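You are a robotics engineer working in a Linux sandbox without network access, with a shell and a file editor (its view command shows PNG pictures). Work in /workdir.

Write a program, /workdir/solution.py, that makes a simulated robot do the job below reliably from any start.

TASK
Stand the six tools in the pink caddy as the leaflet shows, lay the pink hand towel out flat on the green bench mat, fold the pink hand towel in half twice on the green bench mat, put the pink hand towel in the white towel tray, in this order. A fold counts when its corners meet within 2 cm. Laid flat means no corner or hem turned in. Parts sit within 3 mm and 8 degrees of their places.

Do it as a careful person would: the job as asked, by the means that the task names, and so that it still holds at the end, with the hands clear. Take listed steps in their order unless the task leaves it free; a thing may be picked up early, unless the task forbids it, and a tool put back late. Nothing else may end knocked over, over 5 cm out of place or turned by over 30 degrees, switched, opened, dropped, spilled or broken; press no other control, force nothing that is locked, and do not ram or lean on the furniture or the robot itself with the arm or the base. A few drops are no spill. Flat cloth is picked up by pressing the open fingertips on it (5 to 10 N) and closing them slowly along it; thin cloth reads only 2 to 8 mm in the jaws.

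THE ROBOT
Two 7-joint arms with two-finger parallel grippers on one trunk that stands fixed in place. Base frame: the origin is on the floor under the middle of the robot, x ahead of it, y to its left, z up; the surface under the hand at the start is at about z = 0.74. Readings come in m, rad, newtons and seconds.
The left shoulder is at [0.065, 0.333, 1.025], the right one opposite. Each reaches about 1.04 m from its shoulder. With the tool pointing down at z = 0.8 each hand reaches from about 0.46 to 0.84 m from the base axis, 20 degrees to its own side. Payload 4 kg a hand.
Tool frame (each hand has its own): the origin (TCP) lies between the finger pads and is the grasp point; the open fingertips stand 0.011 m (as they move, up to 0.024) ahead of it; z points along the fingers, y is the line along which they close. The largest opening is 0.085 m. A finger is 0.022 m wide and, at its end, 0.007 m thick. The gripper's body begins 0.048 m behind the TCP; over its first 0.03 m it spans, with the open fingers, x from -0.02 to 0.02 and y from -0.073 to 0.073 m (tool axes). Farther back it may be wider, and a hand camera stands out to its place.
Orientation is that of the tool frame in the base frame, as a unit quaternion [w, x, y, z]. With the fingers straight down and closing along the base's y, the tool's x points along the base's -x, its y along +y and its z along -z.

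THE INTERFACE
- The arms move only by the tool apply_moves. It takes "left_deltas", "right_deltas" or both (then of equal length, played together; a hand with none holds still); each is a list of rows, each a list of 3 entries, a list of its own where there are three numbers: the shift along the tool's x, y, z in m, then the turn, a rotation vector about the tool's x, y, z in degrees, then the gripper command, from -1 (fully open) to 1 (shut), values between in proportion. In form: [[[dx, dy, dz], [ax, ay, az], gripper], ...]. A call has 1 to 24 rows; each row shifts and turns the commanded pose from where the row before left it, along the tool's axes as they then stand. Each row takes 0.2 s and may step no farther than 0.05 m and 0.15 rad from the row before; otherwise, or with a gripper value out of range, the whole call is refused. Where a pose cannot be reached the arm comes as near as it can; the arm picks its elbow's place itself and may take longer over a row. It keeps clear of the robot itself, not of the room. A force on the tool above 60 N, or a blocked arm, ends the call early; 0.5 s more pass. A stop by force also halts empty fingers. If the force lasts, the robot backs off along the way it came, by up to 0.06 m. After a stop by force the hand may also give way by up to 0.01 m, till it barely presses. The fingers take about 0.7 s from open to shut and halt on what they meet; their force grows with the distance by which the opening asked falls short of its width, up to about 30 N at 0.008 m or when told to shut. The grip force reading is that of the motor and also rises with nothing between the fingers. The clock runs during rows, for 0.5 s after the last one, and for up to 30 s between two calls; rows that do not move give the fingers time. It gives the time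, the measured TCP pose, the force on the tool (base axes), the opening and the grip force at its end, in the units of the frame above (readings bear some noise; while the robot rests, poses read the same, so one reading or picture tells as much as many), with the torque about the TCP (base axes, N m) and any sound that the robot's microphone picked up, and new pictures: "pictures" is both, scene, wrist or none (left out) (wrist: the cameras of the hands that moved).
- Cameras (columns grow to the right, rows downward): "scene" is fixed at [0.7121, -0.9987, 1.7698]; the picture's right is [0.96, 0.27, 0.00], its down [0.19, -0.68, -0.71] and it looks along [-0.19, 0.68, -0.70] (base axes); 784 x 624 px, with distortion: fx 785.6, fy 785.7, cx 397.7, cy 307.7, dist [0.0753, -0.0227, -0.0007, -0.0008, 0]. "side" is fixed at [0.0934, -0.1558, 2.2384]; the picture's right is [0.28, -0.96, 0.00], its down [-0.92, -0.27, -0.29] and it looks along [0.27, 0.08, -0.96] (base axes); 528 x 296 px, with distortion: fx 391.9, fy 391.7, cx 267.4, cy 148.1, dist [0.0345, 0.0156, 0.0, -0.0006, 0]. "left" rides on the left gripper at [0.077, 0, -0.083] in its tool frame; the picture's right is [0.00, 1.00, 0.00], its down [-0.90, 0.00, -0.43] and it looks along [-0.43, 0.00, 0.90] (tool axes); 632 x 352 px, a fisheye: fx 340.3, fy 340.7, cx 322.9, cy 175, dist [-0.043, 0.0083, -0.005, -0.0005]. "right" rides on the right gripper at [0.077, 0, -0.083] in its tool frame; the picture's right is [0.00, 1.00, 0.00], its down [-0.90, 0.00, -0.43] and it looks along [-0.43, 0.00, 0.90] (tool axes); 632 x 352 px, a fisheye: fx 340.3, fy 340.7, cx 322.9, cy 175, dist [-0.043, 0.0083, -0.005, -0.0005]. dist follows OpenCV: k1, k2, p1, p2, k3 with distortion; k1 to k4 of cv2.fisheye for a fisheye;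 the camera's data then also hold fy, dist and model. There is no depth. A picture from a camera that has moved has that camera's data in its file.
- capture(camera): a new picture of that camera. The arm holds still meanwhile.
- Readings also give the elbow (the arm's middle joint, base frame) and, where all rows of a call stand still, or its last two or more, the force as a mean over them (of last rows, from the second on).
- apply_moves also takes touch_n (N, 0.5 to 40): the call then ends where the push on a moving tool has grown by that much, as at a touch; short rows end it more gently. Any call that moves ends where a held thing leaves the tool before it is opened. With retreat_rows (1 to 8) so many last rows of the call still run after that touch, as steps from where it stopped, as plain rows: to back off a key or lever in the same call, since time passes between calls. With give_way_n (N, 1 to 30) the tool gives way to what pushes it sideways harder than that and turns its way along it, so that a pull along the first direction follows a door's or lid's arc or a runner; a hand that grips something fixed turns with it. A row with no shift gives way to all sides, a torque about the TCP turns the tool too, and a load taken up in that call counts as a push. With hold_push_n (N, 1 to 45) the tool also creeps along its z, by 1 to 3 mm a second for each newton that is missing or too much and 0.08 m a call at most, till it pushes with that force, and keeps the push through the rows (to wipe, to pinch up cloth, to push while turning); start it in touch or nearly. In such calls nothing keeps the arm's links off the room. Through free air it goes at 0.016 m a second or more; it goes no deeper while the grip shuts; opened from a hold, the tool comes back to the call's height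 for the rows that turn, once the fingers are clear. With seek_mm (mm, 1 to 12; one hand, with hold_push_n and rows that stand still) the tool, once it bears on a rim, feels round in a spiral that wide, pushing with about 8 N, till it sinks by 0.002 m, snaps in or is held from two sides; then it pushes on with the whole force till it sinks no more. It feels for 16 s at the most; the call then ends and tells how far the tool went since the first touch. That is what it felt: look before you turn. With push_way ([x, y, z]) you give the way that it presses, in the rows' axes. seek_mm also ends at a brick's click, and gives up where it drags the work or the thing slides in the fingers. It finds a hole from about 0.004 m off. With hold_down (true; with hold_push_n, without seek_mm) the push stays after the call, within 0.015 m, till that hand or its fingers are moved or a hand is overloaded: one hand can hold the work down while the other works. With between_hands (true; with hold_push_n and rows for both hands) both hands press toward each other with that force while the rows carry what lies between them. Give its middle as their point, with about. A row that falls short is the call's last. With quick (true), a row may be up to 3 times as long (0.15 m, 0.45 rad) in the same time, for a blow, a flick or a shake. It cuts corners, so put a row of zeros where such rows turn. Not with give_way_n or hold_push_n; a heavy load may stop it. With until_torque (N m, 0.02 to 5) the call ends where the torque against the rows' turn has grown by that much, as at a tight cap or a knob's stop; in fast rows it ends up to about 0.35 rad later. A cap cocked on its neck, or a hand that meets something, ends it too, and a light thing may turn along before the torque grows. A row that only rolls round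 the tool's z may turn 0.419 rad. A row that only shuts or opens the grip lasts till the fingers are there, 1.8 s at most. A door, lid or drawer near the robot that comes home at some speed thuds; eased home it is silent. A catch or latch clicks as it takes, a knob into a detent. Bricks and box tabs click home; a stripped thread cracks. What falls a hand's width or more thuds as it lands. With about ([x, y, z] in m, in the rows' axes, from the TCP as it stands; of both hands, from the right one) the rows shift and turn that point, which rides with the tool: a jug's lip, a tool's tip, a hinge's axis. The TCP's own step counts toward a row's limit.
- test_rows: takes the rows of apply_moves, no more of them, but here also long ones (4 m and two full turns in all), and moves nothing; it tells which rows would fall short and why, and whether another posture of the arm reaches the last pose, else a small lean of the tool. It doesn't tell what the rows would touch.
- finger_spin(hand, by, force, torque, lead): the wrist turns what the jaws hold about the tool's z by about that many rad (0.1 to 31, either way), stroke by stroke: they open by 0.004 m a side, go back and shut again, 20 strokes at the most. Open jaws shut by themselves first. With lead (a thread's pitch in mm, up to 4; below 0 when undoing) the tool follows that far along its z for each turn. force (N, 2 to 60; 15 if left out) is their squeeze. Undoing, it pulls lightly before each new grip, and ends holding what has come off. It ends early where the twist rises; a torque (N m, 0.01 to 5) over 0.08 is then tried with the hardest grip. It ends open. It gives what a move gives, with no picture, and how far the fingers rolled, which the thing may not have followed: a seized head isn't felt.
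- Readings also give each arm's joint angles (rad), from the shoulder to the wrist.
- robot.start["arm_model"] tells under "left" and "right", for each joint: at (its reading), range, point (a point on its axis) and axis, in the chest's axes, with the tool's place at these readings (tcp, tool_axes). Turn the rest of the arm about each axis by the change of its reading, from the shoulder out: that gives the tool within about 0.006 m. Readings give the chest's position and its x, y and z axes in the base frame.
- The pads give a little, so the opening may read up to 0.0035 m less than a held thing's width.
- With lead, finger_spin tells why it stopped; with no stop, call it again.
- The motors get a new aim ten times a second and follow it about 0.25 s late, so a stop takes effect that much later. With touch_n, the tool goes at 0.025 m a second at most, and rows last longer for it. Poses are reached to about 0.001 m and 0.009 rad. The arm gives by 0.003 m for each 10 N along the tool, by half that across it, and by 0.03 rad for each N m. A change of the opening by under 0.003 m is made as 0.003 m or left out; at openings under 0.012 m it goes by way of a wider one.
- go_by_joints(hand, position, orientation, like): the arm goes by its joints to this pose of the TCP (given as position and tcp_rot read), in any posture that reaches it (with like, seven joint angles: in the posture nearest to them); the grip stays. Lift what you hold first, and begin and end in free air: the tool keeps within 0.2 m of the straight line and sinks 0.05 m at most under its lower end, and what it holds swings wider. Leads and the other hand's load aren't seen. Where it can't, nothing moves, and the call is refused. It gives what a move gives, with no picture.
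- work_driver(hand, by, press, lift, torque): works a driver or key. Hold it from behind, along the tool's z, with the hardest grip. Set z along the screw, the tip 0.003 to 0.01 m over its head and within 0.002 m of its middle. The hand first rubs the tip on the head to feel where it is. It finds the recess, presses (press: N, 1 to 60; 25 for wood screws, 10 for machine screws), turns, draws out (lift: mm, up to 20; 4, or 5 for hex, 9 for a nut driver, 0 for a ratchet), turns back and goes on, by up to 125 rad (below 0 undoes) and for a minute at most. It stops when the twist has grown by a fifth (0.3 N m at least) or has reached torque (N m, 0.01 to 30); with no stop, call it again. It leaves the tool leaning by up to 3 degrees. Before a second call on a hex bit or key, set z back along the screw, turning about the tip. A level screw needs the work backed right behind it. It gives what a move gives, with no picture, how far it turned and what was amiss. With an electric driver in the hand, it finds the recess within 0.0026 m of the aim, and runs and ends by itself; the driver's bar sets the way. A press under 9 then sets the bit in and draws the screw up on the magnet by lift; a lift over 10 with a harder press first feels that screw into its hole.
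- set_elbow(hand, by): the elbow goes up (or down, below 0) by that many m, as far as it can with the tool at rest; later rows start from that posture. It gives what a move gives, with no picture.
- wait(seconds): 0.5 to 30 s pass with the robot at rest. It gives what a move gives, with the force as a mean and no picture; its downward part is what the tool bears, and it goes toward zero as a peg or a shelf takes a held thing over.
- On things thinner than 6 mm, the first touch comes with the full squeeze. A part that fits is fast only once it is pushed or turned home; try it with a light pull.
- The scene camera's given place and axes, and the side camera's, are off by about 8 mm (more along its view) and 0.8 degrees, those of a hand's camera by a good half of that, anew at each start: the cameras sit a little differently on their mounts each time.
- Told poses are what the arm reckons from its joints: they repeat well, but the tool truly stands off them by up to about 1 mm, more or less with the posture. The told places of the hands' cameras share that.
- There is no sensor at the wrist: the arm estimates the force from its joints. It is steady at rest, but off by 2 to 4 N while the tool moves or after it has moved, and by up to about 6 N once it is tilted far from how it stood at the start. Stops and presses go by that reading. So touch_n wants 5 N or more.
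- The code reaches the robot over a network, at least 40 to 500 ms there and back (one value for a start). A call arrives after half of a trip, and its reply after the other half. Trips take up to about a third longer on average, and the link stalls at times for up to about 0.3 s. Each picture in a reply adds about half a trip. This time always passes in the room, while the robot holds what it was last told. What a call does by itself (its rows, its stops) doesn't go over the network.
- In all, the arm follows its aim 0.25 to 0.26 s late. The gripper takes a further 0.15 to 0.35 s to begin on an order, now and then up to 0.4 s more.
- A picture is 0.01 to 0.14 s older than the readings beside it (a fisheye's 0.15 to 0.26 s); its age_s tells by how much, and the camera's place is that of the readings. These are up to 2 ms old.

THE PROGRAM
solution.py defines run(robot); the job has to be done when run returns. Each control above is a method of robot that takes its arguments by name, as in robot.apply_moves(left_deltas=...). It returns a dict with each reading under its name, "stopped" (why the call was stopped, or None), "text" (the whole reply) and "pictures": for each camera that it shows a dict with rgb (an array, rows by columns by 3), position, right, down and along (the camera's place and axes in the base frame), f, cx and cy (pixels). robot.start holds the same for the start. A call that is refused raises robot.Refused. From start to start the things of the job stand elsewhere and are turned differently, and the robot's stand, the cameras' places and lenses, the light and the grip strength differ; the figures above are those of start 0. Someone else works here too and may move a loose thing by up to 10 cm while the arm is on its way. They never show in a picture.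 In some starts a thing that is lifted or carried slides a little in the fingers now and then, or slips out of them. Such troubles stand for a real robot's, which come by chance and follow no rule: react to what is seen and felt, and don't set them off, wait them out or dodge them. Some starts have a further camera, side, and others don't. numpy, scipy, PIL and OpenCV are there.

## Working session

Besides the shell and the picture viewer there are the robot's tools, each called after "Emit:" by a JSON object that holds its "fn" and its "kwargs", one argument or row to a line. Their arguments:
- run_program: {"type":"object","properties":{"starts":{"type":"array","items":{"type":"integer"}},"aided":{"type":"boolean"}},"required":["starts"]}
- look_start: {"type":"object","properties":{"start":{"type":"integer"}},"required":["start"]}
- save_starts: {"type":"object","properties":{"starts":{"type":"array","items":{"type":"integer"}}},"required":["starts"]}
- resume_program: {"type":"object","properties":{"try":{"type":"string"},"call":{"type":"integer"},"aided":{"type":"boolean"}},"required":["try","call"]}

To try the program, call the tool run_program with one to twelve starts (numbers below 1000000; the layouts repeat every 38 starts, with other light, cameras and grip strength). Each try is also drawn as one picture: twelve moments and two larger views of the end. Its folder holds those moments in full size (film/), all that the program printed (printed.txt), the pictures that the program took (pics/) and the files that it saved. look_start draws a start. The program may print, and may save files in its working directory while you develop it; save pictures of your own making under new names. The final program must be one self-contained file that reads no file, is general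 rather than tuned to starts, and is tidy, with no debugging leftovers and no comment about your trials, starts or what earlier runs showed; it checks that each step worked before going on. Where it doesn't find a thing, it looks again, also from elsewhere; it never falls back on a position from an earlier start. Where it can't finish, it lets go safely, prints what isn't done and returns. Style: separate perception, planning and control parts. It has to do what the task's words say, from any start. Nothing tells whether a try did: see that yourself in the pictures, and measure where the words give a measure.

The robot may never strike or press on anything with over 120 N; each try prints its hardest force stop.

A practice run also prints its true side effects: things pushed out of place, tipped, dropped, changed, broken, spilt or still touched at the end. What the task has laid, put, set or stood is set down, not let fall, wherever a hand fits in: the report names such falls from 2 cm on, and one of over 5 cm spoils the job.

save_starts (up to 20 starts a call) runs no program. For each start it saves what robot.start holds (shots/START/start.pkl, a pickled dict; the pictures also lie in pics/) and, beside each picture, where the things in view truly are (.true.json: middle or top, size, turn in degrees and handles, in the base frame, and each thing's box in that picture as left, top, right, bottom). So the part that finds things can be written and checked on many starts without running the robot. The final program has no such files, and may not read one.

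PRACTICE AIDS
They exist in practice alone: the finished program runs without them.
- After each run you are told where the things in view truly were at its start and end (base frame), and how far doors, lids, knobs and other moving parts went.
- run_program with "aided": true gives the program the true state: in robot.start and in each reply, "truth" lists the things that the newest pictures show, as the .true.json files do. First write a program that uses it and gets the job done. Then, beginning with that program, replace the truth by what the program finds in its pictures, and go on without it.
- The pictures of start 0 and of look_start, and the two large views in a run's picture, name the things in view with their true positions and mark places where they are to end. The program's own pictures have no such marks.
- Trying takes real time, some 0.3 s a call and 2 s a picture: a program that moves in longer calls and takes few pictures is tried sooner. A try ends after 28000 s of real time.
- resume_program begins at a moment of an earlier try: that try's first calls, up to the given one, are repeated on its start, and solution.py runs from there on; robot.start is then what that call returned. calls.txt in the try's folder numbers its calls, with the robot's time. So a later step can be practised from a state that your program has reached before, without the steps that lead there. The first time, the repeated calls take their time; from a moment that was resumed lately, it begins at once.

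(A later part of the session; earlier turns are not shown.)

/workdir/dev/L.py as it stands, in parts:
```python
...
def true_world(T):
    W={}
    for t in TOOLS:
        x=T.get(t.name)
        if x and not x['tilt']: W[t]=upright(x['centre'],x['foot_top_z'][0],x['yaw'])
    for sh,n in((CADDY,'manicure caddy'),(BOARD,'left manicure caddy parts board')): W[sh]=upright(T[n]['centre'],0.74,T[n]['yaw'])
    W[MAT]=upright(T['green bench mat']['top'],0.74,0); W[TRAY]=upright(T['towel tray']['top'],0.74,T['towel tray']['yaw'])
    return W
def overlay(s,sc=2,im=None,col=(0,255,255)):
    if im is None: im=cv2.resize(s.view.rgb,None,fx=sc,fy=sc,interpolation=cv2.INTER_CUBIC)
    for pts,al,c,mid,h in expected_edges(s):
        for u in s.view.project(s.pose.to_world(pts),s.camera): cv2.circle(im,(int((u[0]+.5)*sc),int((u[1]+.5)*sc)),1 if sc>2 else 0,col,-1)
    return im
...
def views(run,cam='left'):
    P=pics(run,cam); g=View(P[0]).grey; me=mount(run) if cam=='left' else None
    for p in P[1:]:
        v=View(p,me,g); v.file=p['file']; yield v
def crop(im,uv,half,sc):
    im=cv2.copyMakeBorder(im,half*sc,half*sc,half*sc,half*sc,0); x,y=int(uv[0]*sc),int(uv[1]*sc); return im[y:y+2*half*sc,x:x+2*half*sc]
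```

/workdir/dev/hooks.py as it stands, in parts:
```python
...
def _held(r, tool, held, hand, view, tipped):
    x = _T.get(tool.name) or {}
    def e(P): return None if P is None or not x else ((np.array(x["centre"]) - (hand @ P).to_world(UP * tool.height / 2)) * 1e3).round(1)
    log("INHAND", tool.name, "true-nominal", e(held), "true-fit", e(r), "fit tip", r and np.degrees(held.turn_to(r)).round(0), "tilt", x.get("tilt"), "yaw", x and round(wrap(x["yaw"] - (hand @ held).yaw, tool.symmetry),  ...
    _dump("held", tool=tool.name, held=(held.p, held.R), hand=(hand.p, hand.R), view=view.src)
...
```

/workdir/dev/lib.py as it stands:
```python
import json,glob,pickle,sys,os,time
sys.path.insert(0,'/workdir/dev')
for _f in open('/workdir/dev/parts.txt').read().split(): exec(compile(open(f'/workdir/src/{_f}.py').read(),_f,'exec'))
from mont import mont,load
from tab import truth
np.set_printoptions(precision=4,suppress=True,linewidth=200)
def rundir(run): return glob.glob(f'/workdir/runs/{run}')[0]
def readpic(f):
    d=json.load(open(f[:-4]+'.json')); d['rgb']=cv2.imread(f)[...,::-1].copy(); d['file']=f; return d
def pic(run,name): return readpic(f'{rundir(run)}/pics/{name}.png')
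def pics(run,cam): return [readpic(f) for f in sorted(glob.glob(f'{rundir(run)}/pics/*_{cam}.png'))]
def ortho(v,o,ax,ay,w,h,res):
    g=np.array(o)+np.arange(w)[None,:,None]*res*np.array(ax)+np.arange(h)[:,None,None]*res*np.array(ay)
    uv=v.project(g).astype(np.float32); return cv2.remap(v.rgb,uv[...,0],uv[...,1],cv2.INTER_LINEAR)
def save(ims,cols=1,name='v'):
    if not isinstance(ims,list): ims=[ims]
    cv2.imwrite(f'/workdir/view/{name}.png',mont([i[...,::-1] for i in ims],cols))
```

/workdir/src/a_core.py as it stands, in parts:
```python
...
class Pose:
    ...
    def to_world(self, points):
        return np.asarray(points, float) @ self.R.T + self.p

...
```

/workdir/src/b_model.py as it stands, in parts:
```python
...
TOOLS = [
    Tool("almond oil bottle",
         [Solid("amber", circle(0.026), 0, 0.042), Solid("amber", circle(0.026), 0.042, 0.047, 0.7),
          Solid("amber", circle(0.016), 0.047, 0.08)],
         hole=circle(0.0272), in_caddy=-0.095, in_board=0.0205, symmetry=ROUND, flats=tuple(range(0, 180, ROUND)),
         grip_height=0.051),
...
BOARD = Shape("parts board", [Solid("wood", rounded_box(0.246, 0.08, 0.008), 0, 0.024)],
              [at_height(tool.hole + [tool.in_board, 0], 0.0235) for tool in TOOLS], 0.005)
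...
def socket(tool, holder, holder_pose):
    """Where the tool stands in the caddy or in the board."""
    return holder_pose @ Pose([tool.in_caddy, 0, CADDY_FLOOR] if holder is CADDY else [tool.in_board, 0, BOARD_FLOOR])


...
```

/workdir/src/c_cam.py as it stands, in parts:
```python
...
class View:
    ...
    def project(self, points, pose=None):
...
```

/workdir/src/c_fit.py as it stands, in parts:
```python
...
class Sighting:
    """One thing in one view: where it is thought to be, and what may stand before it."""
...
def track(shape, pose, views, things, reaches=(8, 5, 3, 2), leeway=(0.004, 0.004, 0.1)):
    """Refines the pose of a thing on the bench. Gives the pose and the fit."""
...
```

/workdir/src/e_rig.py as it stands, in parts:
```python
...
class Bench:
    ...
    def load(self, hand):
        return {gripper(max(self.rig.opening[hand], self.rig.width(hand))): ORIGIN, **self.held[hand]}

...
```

```bash
cd /workdir; for s in 119 127 141; do echo == $s; grep -v "  #" runs/068_start$s/log.txt | awk '/calibrate/{print} /plan glass/{p=1} /plan balm/{p=0} p||/find glass/' | grep -v "balm\|pen" | cut -c1-200; done; awk '/plan corrector/{p=1} /TOWEL|tray/{p=0} p' runs/068_start141/log.txt | cut -c1-230
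```

```text
== 119
  41.3    77 calibrate [ 2.5  2.3  2.8  8.9  0.  -3.9 -0.7 -3.3  4.5 -0.2 -0.6 -0. ] 985 / 1064
  55.2   119 find glass nail file [0.5718 0.1606 0.744 ] yaw -92.2 z [0. 0. 1.] TRUE [0.571, 0.16, 0.806] yaw -92.0 tilt 0 z [0.744, 0.869]
 199.2   416 find glass nail file [0.572  0.1606 0.744 ] yaw -92.1 z [0. 0. 1.] TRUE [0.571, 0.16, 0.806] yaw -92.0 tilt 0 z [0.744, 0.869]
 199.2   422 plan glass nail file (Grip(turn=0, pitch=0, height=0.07), 180)
 212.6   442 track parts board 158 / 159 [ 0.2  0.4 -0.6] [0.5745 0.2228 0.74  ] yaw -92.2 z [0. 0. 1.] TRUE [0.574, 0.222, 0.752] yaw -92.0 tilt 0 z [0.74, 0.764]
 212.6   442 track glass nail file 96 / 127 [0.2 1.9 3.2] [0.5722 0.1625 0.744 ] yaw -92.0 z [0. 0. 1.] TRUE [0.571, 0.16, 0.806] yaw -92.0 tilt 0 z [0.744, 0.869]
 216.0   448 track glass nail file 92 / 127 [-0.1  0.6 -1.8] [0.5721 0.1631 0.744 ] yaw -92.1 z [0. 0. 1.] TRUE [0.571, 0.16, 0.806] yaw -92.0 tilt 0 z [0.744, 0.869]
 229.4   478 INHAND glass nail file true-nominal [-1.1 -2.9  0.8] true-fit None fit tip None tilt 0 yaw 0.1
 229.4   478 track caddy 119 / 129 [-1.1 -0.1 -6.4] [0.7319 0.3001 0.74  ] yaw 69.4 z [0. 0. 1.] TRUE [0.731, 0.299, 0.76] yaw 70.0 tilt 0 z [0.74, 0.78]
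 232.3   487 INHAND glass nail file true-nominal [-1.7 -3.   0.8] true-fit None fit tip None tilt 0 yaw -0.4
 232.3   487 track caddy 81 / 90 [-0.1 -0.3  1.4] [0.7318 0.2999 0.74  ] yaw 69.5 z [0. 0. 1.] TRUE [0.731, 0.299, 0.76] yaw 70.0 tilt 0 z [0.74, 0.78]
 242.2   508 track glass nail file 42 / 106 [-0.9  1.1 12. ] [0.7247 0.2846 0.752 ] yaw 70.1 z [0. 0. 1.] TRUE [0.724, 0.282, 0.815] yaw -110.0 tilt 1 z [0.752, 0.877]
 384.7   763 calibrate [  1.1  -2.  -11.7  10.3  -3.5  -0.8  -1.5  -0.1  -0. ] 300 / 486
== 127
  40.7    72 calibrate [  3.9   0.6  -1.3   4.9   3.7  -3.5   1.1  -5.2   3.7 -15.4 -19.3  -0. ] 1052 / 1127
  53.8   105 find glass nail file [0.4356 0.1765 0.744 ] yaw -101.9 z [0. 0. 1.] TRUE [0.434, 0.176, 0.806] yaw -102.0 tilt 0 z [0.744, 0.869]
 187.7   407 find glass nail file [0.4355 0.1766 0.744 ] yaw -102.0 z [0. 0. 1.] TRUE [0.434, 0.176, 0.806] yaw -102.0 tilt 0 z [0.744, 0.869]
 231.4   494 find glass nail file [0.4354 0.1765 0.744 ] yaw -102.0 z [0. 0. 1.] TRUE [0.434, 0.176, 0.806] yaw -102.0 tilt 0 z [0.744, 0.869]
 292.5   614 find glass nail file [0.4353 0.1765 0.744 ] yaw -102.0 z [0. 0. 1.] TRUE [0.434, 0.176, 0.806] yaw -102.0 tilt 0 z [0.744, 0.869]
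 292.5   617 plan glass nail file (Grip(turn=0, pitch=0, height=0.07), 180)
 303.9   633 track parts board 158 / 158 [0.2 0.  0.5] [0.4488 0.2371 0.74  ] yaw -102.1 z [0. 0. 1.] TRUE [0.447, 0.237, 0.752] yaw -102.0 tilt 0 z [0.74, 0.764]
 303.9   633 track glass nail file 96 / 127 [ 1.1  1.9 -2.6] [0.4364 0.1784 0.744 ] yaw -102.1 z [0. 0. 1.] TRUE [0.434, 0.176, 0.806] yaw -102.0 tilt 0 z [0.744, 0.869]
 307.0   640 track glass nail file 89 / 126 [-0.4  0.3  3.5] [0.436  0.1788 0.744 ] yaw -101.9 z [0. 0. 1.] TRUE [0.434, 0.176, 0.806] yaw -102.0 tilt 0 z [0.744, 0.869]
 320.4   669 INHAND glass nail file true-nominal [ 1.2 -2.8  0.5] true-fit None fit tip None tilt 0 yaw 0.0
 320.4   670 track caddy 123 / 129 [ 0.1 -0.8 -4.2] [0.6588 0.1903 0.74  ] yaw 128.9 z [0. 0. 1.] TRUE [0.657, 0.19, 0.76] yaw 129.0 tilt 0 z [0.74, 0.78]
 322.9   677 INHAND glass nail file true-nominal [ 0.3 -1.8  0.7] true-fit None fit tip None tilt 0 yaw 0.1
 322.9   677 track caddy 87 / 91 [0.5 0.5 2.4] [0.6592 0.1907 0.74  ] yaw 129.0 z [0. 0. 1.] TRUE [0.657, 0.19, 0.76] yaw 129.0 tilt 0 z [0.74, 0.78]
 338.8   717 track glass nail file 52 / 98 [-2.6  0.2  1.8] [0.6676 0.1774 0.752 ] yaw 129.1 z [0. 0. 1.] TRUE [0.668, 0.175, 0.815] yaw -51.0 tilt 1 z [0.752, 0.877]
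 425.6   885 calibrate [ 1.1  0.6 -3.2 -0.4  4.4 -1.6 -2.8 -0.8  0. ] 286 / 388
== 141
  42.1    77 calibrate [ 4.4  1.9  4.6  2.   0.1  2.2 -4.7  2.  -2.4 28.4 -1.6  0. ] 999 / 1090
  55.4   118 find glass nail file [0.3622 0.2985 0.744 ] yaw -88.5 z [0. 0. 1.] TRUE [0.363, 0.299, 0.806] yaw -88.0 tilt 0 z [0.744, 0.869]
 211.9   447 find glass nail file [0.363  0.2989 0.744 ] yaw -88.6 z [0. 0. 1.] TRUE [0.363, 0.299, 0.806] yaw -88.0 tilt 0 z [0.744, 0.869]
 211.9   450 plan glass nail file (Grip(turn=0, pitch=0, height=0.07), 0)
 225.4   470 track parts board 158 / 159 [-0.5  0.   0.5] [0.3606 0.3606 0.74  ] yaw -88.3 z [0. 0. 1.] TRUE [0.361, 0.361, 0.752] yaw -88.0 tilt 0 z [0.74, 0.764]
 225.4   470 track glass nail file 98 / 127 [-0.4  1.7  1.2] [0.3626 0.3006 0.744 ] yaw -88.5 z [0. 0. 1.] TRUE [0.363, 0.299, 0.806] yaw -88.0 tilt 0 z [0.744, 0.869]
 228.8   476 track glass nail file 85 / 127 [ 0.3  1.4 -6.9] [0.3629 0.302  0.744 ] yaw -88.9 z [0. 0. 1.] TRUE [0.363, 0.299, 0.806] yaw -88.0 tilt 0 z [0.744, 0.869]
 242.4   508 INHAND glass nail file true-nominal [ 2.1 -1.8 -0.9] true-fit None fit tip None tilt 0 yaw 0.5
 242.4   508 track caddy 129 / 135 [-1.3 -0.  -1.9] [0.5475 0.4685 0.74  ] yaw -19.4 z [0. 0. 1.] TRUE [0.549, 0.468, 0.76] yaw -19.0 tilt 0 z [0.74, 0.78]
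 245.3   517 INHAND glass nail file true-nominal [ 2.3 -0.8 -0.5] true-fit None fit tip None tilt 0 yaw 0.5
 245.3   517 track caddy 60 / 62 [-0.3  0.5  0. ] [0.5472 0.469  0.74  ] yaw -19.4 z [0. 0. 1.] TRUE [0.549, 0.468, 0.76] yaw -19.0 tilt 0 z [0.74, 0.78]
 272.8   591 track glass nail file 67 / 106 [ -2.1  -1.1 -11.6] [0.5286 0.4737 0.752 ] yaw -20.1 z [0. 0. 1.] TRUE [0.532, 0.473, 0.815] yaw -19.0 tilt 0 z [0.752, 0.877]
 392.0   822 calibrate [ 3.9 -1.6 -0.5 -6.6  0.9 -1.9  1.9  3.2 -0. ] 260 / 331
 308.2   662 plan corrector pen (Grip(turn=300, pitch=0, height=0.062), 240)
 316.2   673   #120 go_by   | l [0.3647, 0.384, 0.9272] e=[0.  0.1 0.2] [-0.1 -0.   0.1] F=[0.4, 1.5, -0.4] w=0.0851 gf=0.1  
 316.2   676   #121 capture left
 316.2   676 track parts board 282 / 316 [-1.   0.3 -2.6] [0.3601 0.3609 0.74  ] yaw -88.5 z [0. 0. 1.] TRUE [0.361, 0.361, 0.752] yaw -89.0 tilt 0 z [0.74, 0.764]
 316.2   676 track corrector pen 56 / 128 [ -1.4  -0.6 -14.7] [0.3585 0.3804 0.744 ] yaw -89.3 z [0. 0. 1.] TRUE [0.362, 0.381, 0.8] yaw -89.0 tilt 0 z [0.744, 0.856]
 318.4   678   #122 apply 1  | l [0.3646, 0.3838, 0.927] e=[-0.1 -0.1  0. ] [-0.1 -0.   0.1] F=[0.3, 1.3, -0.3] w=0.0301 gf=0.0  
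 319.8   680   #123 apply 3  | l [0.3573, 0.3822, 0.8908] e=[-0.1 -0.2 -0.1] [-0.1 -0.1 -0.2] F=[0.4, 0.8, 0.5] w=0.0301 gf=0.0  
 319.8   682   #124 capture left
 319.8   682 track corrector pen 59 / 123 [ -0.5  -0.4 -14.8] [0.358 0.38  0.744] yaw -90.2 z [0. 0. 1.] TRUE [0.362, 0.381, 0.8] yaw -89.0 tilt 0 z [0.744, 0.856]
 323.8   687   #125 apply 14 {'touch_n': 9} | l [0.3574, 0.3817, 0.83] e=[ 0.6 -0.3  0.2] [-0.1 -0.  -0.1] F=[0.0, 0.2, -0.8] w=0.0301 gf=0.1  
 326.6   692   #126 apply 7  | l [0.3572, 0.3817, 0.83] e=[ 0.4 -0.3  0.2] [-0.1 -0.  -0.1] F=[-0.1, 0.3, -0.7] w=0.0161 gf=32.1  
 327.9   694   #127 apply 3  | l [0.3573, 0.3815, 0.8603] e=[ 0.1 -0.2  0.3] [0. 0. 0.] F=[1.5, 0.4, -1.6] w=0.0161 gf=32.2  
 329.9   698   #128 apply 6  | l [0.3563, 0.3814, 0.9876] e=[-1.  -0.1  0.6] [0. 0. 0.] F=[-0.4, 1.4, -1.6] w=0.0161 gf=32.4  
 333.4   706   #129 go_by   | l [0.6013, 0.4513, 0.9865] e=[ 0.1 -0.5 -0.5] [-0.2 -0.1 -0.2] F=[0.4, -0.5, -0.9] w=0.0161 gf=32.4  
 333.4   709   #130 capture left
 333.4   709 INHAND corrector pen true-nominal [ 2.7 -2.1  0.5] true-fit [ 2.7 -2.1  5.5] fit tip [0. 0. 0.] tilt 0 yaw 0.1
 333.4   709 track caddy 112 / 122 [-0.2 -0.2  0.5] [0.5482 0.4677 0.74  ] yaw -19.3 z [0. 0. 1.] TRUE [0.549, 0.468, 0.76] yaw -19.0 tilt 0 z [0.74, 0.78]
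 336.6   714   #131 apply 7  | l [0.6013, 0.4516, 0.8832] e=[ 0.3 -0.   0.2] [-0.1 -0.1 -0.2] F=[0.3, 0.7, -1.0] w=0.0161 gf=32.0  
 336.6   716   #132 capture left
 336.6   717 INHAND corrector pen true-nominal [ 2.7 -1.4 -0.2] true-fit [ 2.7 -1.4  4.8] fit tip [0. 0. 0.] tilt 0 yaw 0.1
 336.6   717 track caddy 66 / 87 [-0.3 -0.2  0.5] [0.5479 0.4675 0.74  ] yaw -19.3 z [0. 0. 1.] TRUE [0.549, 0.468, 0.76] yaw -19.0 tilt 0 z [0.74, 0.78]
 339.8   722   #133 apply 11 {'touch_n': 8} | l [0.6009, 0.4514, 0.864] e=[0. 0. 0.] [0. 0. 0.] F=[0.1, 1.8, -0.5] w=0.0161 gf=31.5 stopped in row 8 (left hand): the force on the tool changed  
 341.3   725   #134 apply 6 {'touch_n': 12} | l [0.601, 0.4514, 0.8636] e=[0. 0. 0.] [0. 0. 0.] F=[-0.1, 1.1, -0.4] w=0.0161 gf=32.4 stopped in row 4 (left hand): the force on the tool changed  
 342.4   727   #135 apply 2  | l [0.6005, 0.4512, 0.883] e=[-0.5 -0.2  0. ] [-0.1  0.   0. ] F=[-0.2, 1.0, -1.2] w=0.0161 gf=32.2  
 344.4   731   #136 apply 6  | l [0.6003, 0.4513, 0.9922] e=[-0.4 -0.2  0.2] [0.  0.1 0.3] F=[0.5, 0.7, -1.5] w=0.0161 gf=32.4  
 344.4   732   #137 capture left
 344.4   733 INHAND corrector pen true-nominal [ 3.6 -2.2 -0.2] true-fit [ 3.5 -2.2 10.8] fit tip [0. 0. 0.] tilt 1 yaw -0.4
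 344.4   733 track caddy 115 / 124 [ 0.4  0.3 -1.8] [0.5483 0.4679 0.74  ] yaw -19.4 z [0. 0. 1.] TRUE [0.549, 0.468, 0.76] yaw -19.0 tilt 0 z [0.74, 0.78]
 347.7   739   #138 apply 7  | l [0.6006, 0.4513, 0.8887] e=[-0.5 -0.4 -0.3] [0.  0.1 0.2] F=[-0.9, 1.1, -1.9] w=0.0161 gf=32.3  
 347.7   741   #139 capture left
 347.7   741 INHAND corrector pen true-nominal [ 3.3 -2.2  0.3] true-fit [ 3.2 -2.2  9.3] fit tip [0. 0. 0.] tilt 1 yaw -0.4
 347.7   741 track caddy 66 / 89 [ 0.  -0.1  1.8] [0.5483 0.4678 0.74  ] yaw -19.3 z [0. 0. 1.] TRUE [0.549, 0.468, 0.76] yaw -19.0 tilt 0 z [0.74, 0.78]
 351.4   747   #140 apply 12 {'touch_n': 8} | l [0.6009, 0.4513, 0.8636] e=[0. 0. 0.] [0. 0. 0.] F=[1.1, 1.2, -0.6] w=0.0161 gf=32.8 stopped in row 10 (left hand): the force on the tool changed 
 352.8   751   #141 apply 5 {'touch_n': 12} | l [0.6011, 0.4513, 0.8633] e=[0. 0. 0.] [0. 0. 0.] F=[0.9, 0.7, -1.1] w=0.0161 gf=32.1 stopped in row 4 (left hand): the force on the tool changed  
 354.2   754   #142 apply 3  | l [0.6009, 0.4515, 0.8871] e=[-0.2  0.2  0.1] [0. 0. 0.] F=[0.6, 1.7, -2.8] w=0.0161 gf=32.3  
 356.1   757   #143 apply 6  | l [0.6008, 0.4512, 0.9961] e=[-0.3 -0.5  0.1] [ 0.   0.2 -0.2] F=[1.2, 1.2, -0.6] w=0.0161 gf=32.7  
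 356.1   759   #144 capture left
 356.1   760 INHAND corrector pen true-nominal [ 3.  -2.1 -0.1] true-fit [ 2.9 -2.1  8.9] fit tip [0. 0. 0.] tilt 1 yaw 0.1
 356.1   760 track caddy 123 / 126 [ 0.4  0.1 -1.5] [0.5487 0.4679 0.74  ] yaw -19.4 z [0. 0. 1.] TRUE [0.549, 0.468, 0.76] yaw -19.0 tilt 0 z [0.74, 0.78]
 359.2   765   #145 apply 6  | l [0.6011, 0.4525, 0.8869] e=[-0.4  0.7 -0.1] [ 0.   0.2 -0.2] F=[-0.6, 1.1, -0.8] w=0.0161 gf=32.0  
 359.2   767   #146 capture left
 359.2   767 INHAND corrector pen true-nominal [ 2.7 -2.4  0.1] true-fit [ 2.7 -2.4  2.1] fit tip [0. 0. 0.] tilt 1 yaw 0.1
 359.2   767 track caddy 69 / 87 [-1.2  0.2 -0.8] [0.5475 0.4681 0.74  ] yaw -19.4 z [0. 0. 1.] TRUE [0.549, 0.468, 0.76] yaw -19.0 tilt 0 z [0.74, 0.78]
 363.5   775   #147 apply 13 {'touch_n': 8} | l [0.6, 0.4519, 0.838] e=[-0.2 -0.1  0. ] [ 0.   0.2 -0.2] F=[1.5, -0.5, -0.9] w=0.0161 gf=32.3  
 365.5   779   #148 apply 4  | l [0.5997, 0.4523, 0.8379] e=[-0.5  0.3 -0.1] [ 0.2  0.2 -0.2] F=[-0.5, 1.6, -0.6] w=0.0297 gf=0.0  
 367.0   781   #149 apply 4  | l [0.5994, 0.4525, 0.9239] e=[-0.3  0.2 -0.1] [0. 0. 0.] F=[0.4, 0.4, -0.4] w=0.0297 gf=0.1  
 369.1   784   #150 apply 3  | l [0.5997, 0.4525, 0.9242] e=[0.  0.2 0.2] [0. 0. 0.] F=[0.5, 0.8, -0.8] w=0.0851 gf=0.1  
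 369.1   785   #151 capture left
 369.1   785 track corrector pen 58 / 115 [-0.  -1.1  0.5] [0.5993 0.4487 0.752 ] yaw -19.4 z [0. 0. 1.] TRUE [0.602, 0.448, 0.808] yaw -139.0 tilt 0 z [0.752, 0.864]
 372.2   789   #152 go_by   | l [0.4084, 0.3579, 1.0405] e=[ 0.  -0.5  0.5] [-0.  -0.1  0.2] F=[-0.4, 0.4, -1.4] w=0.0851 gf=0.0  
 380.4   800   #153 go_by   | r [0.4034, -0.0219, 0.9573] e=[-0.3 -0.3  0.3] [0.1 0.  0.3] F=[0.2, -2.9, 1.5] w=0.0851 gf=0.0  
 380.4   802   #154 capture right
 386.3   810   #155 go_by   | r [0.4183, -0.0069, 0.9571] e=[-0.1  0.   0.1] [ 0.   0.  -0.1] F=[-1.1, -1.0, 0.7] w=0.0851 gf=0.0  
 386.3   812   #156 capture right
 392.0   819   #157 go_by   | r [0.4326, -0.0222, 0.9572] e=[-0.5 -0.6  0.2] [ 0.1 -0.1 -0.1] F=[-0.9, -0.6, 0.6] w=0.0851 gf=0.0  
 392.0   821   #158 capture right
 392.0   822 calibrate [ 3.9 -1.6 -0.5 -6.6  0.9 -1.9  1.9  3.2 -0. ] 260 / 331
 395.7   826   #159 go_by   | r [0.4084, -0.3018, 1.0401] e=[ 0.  -0.2  0.1] [ 0.2 -0.   0.2] F=[1.5, -0.6, 0.5] w=0.0851 gf=0.0  
 399.1   831   #160 go_by   | l [0.5031, 0.028, 1.1467] e=[ 0.2 -0.4 -0.4] [-0.   0.   0.2] F=[0.9, 1.2, -0.4] w=0.0851 gf=0.0  
 399.1   833   #161 capture left
```

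```bash
cd /workdir; cat > dev/t33.py <<'EOF'
exec(open('/workdir/dev/L.py').read())
# close views of tools standing in the board: crops with the model drawn at the board's socket
name=sys.argv[1]; t=[x for x in TOOLS if name in x.name][0]; ims=[]
for run in sorted(glob.glob('/workdir/runs/068_*')):
    run=run.split('/')[-1]
    fs=sorted(glob.glob(f'/workdir/runs/{run}/d*_held.pkl'))
    first=[f for f in fs if pickle.load(open(f,'rb'))['tool']==t.name]
    if not first: continue
    n=int(first[0].split('/')[-1][1:4])
    T=pickle.load(open(sorted(glob.glob(f'/workdir/runs/{run}/d*_calib.pkl'))[0],'rb'))['truth']; W=true_world(T)
    if t not in W or abs(W[t].p[2]-0.744)>0.001: continue
    P=socket(t,BOARD,W[BOARD])
    V=[v for v in views(run) if int(v.file.split('/')[-1][:3])<n][-2:]
    for v in V:
        B,fit=track(BOARD,W[BOARD],[v],W,leeway=(0.002,0.002,0.02)); P=socket(t,BOARD,B)
        sc=3; im=overlay(Sighting(v,t,P),sc,cv2.resize(v.rgb,None,fx=sc,fy=sc,interpolation=cv2.INTER_CUBIC))
        c=crop(im,v.project(P.to_world([0,0,0.085])),90,sc)[:,150:-150].copy(); ims.append(c)
save(ims[:14],7)
EOF
ls runs/068_start119/pics | head -8; timeout 300 python3 dev/t33.py file;  cp view/v.png view/a.png; timeout 300 python3 dev/t33.py pen; python3 -c "
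import cv2,numpy as np
I=[cv2.imread(f'/workdir/view/{n}.png')[:1080] for n in 'av']
cv2.imwrite('/workdir/view/v.png',np.vstack([I[0],I[1][:540]]))"
```

```text
000_left.json
000_left.png
000_right.json
000_right.png
000_scene.json
000_scene.png
000_side.json
000_side.png
```

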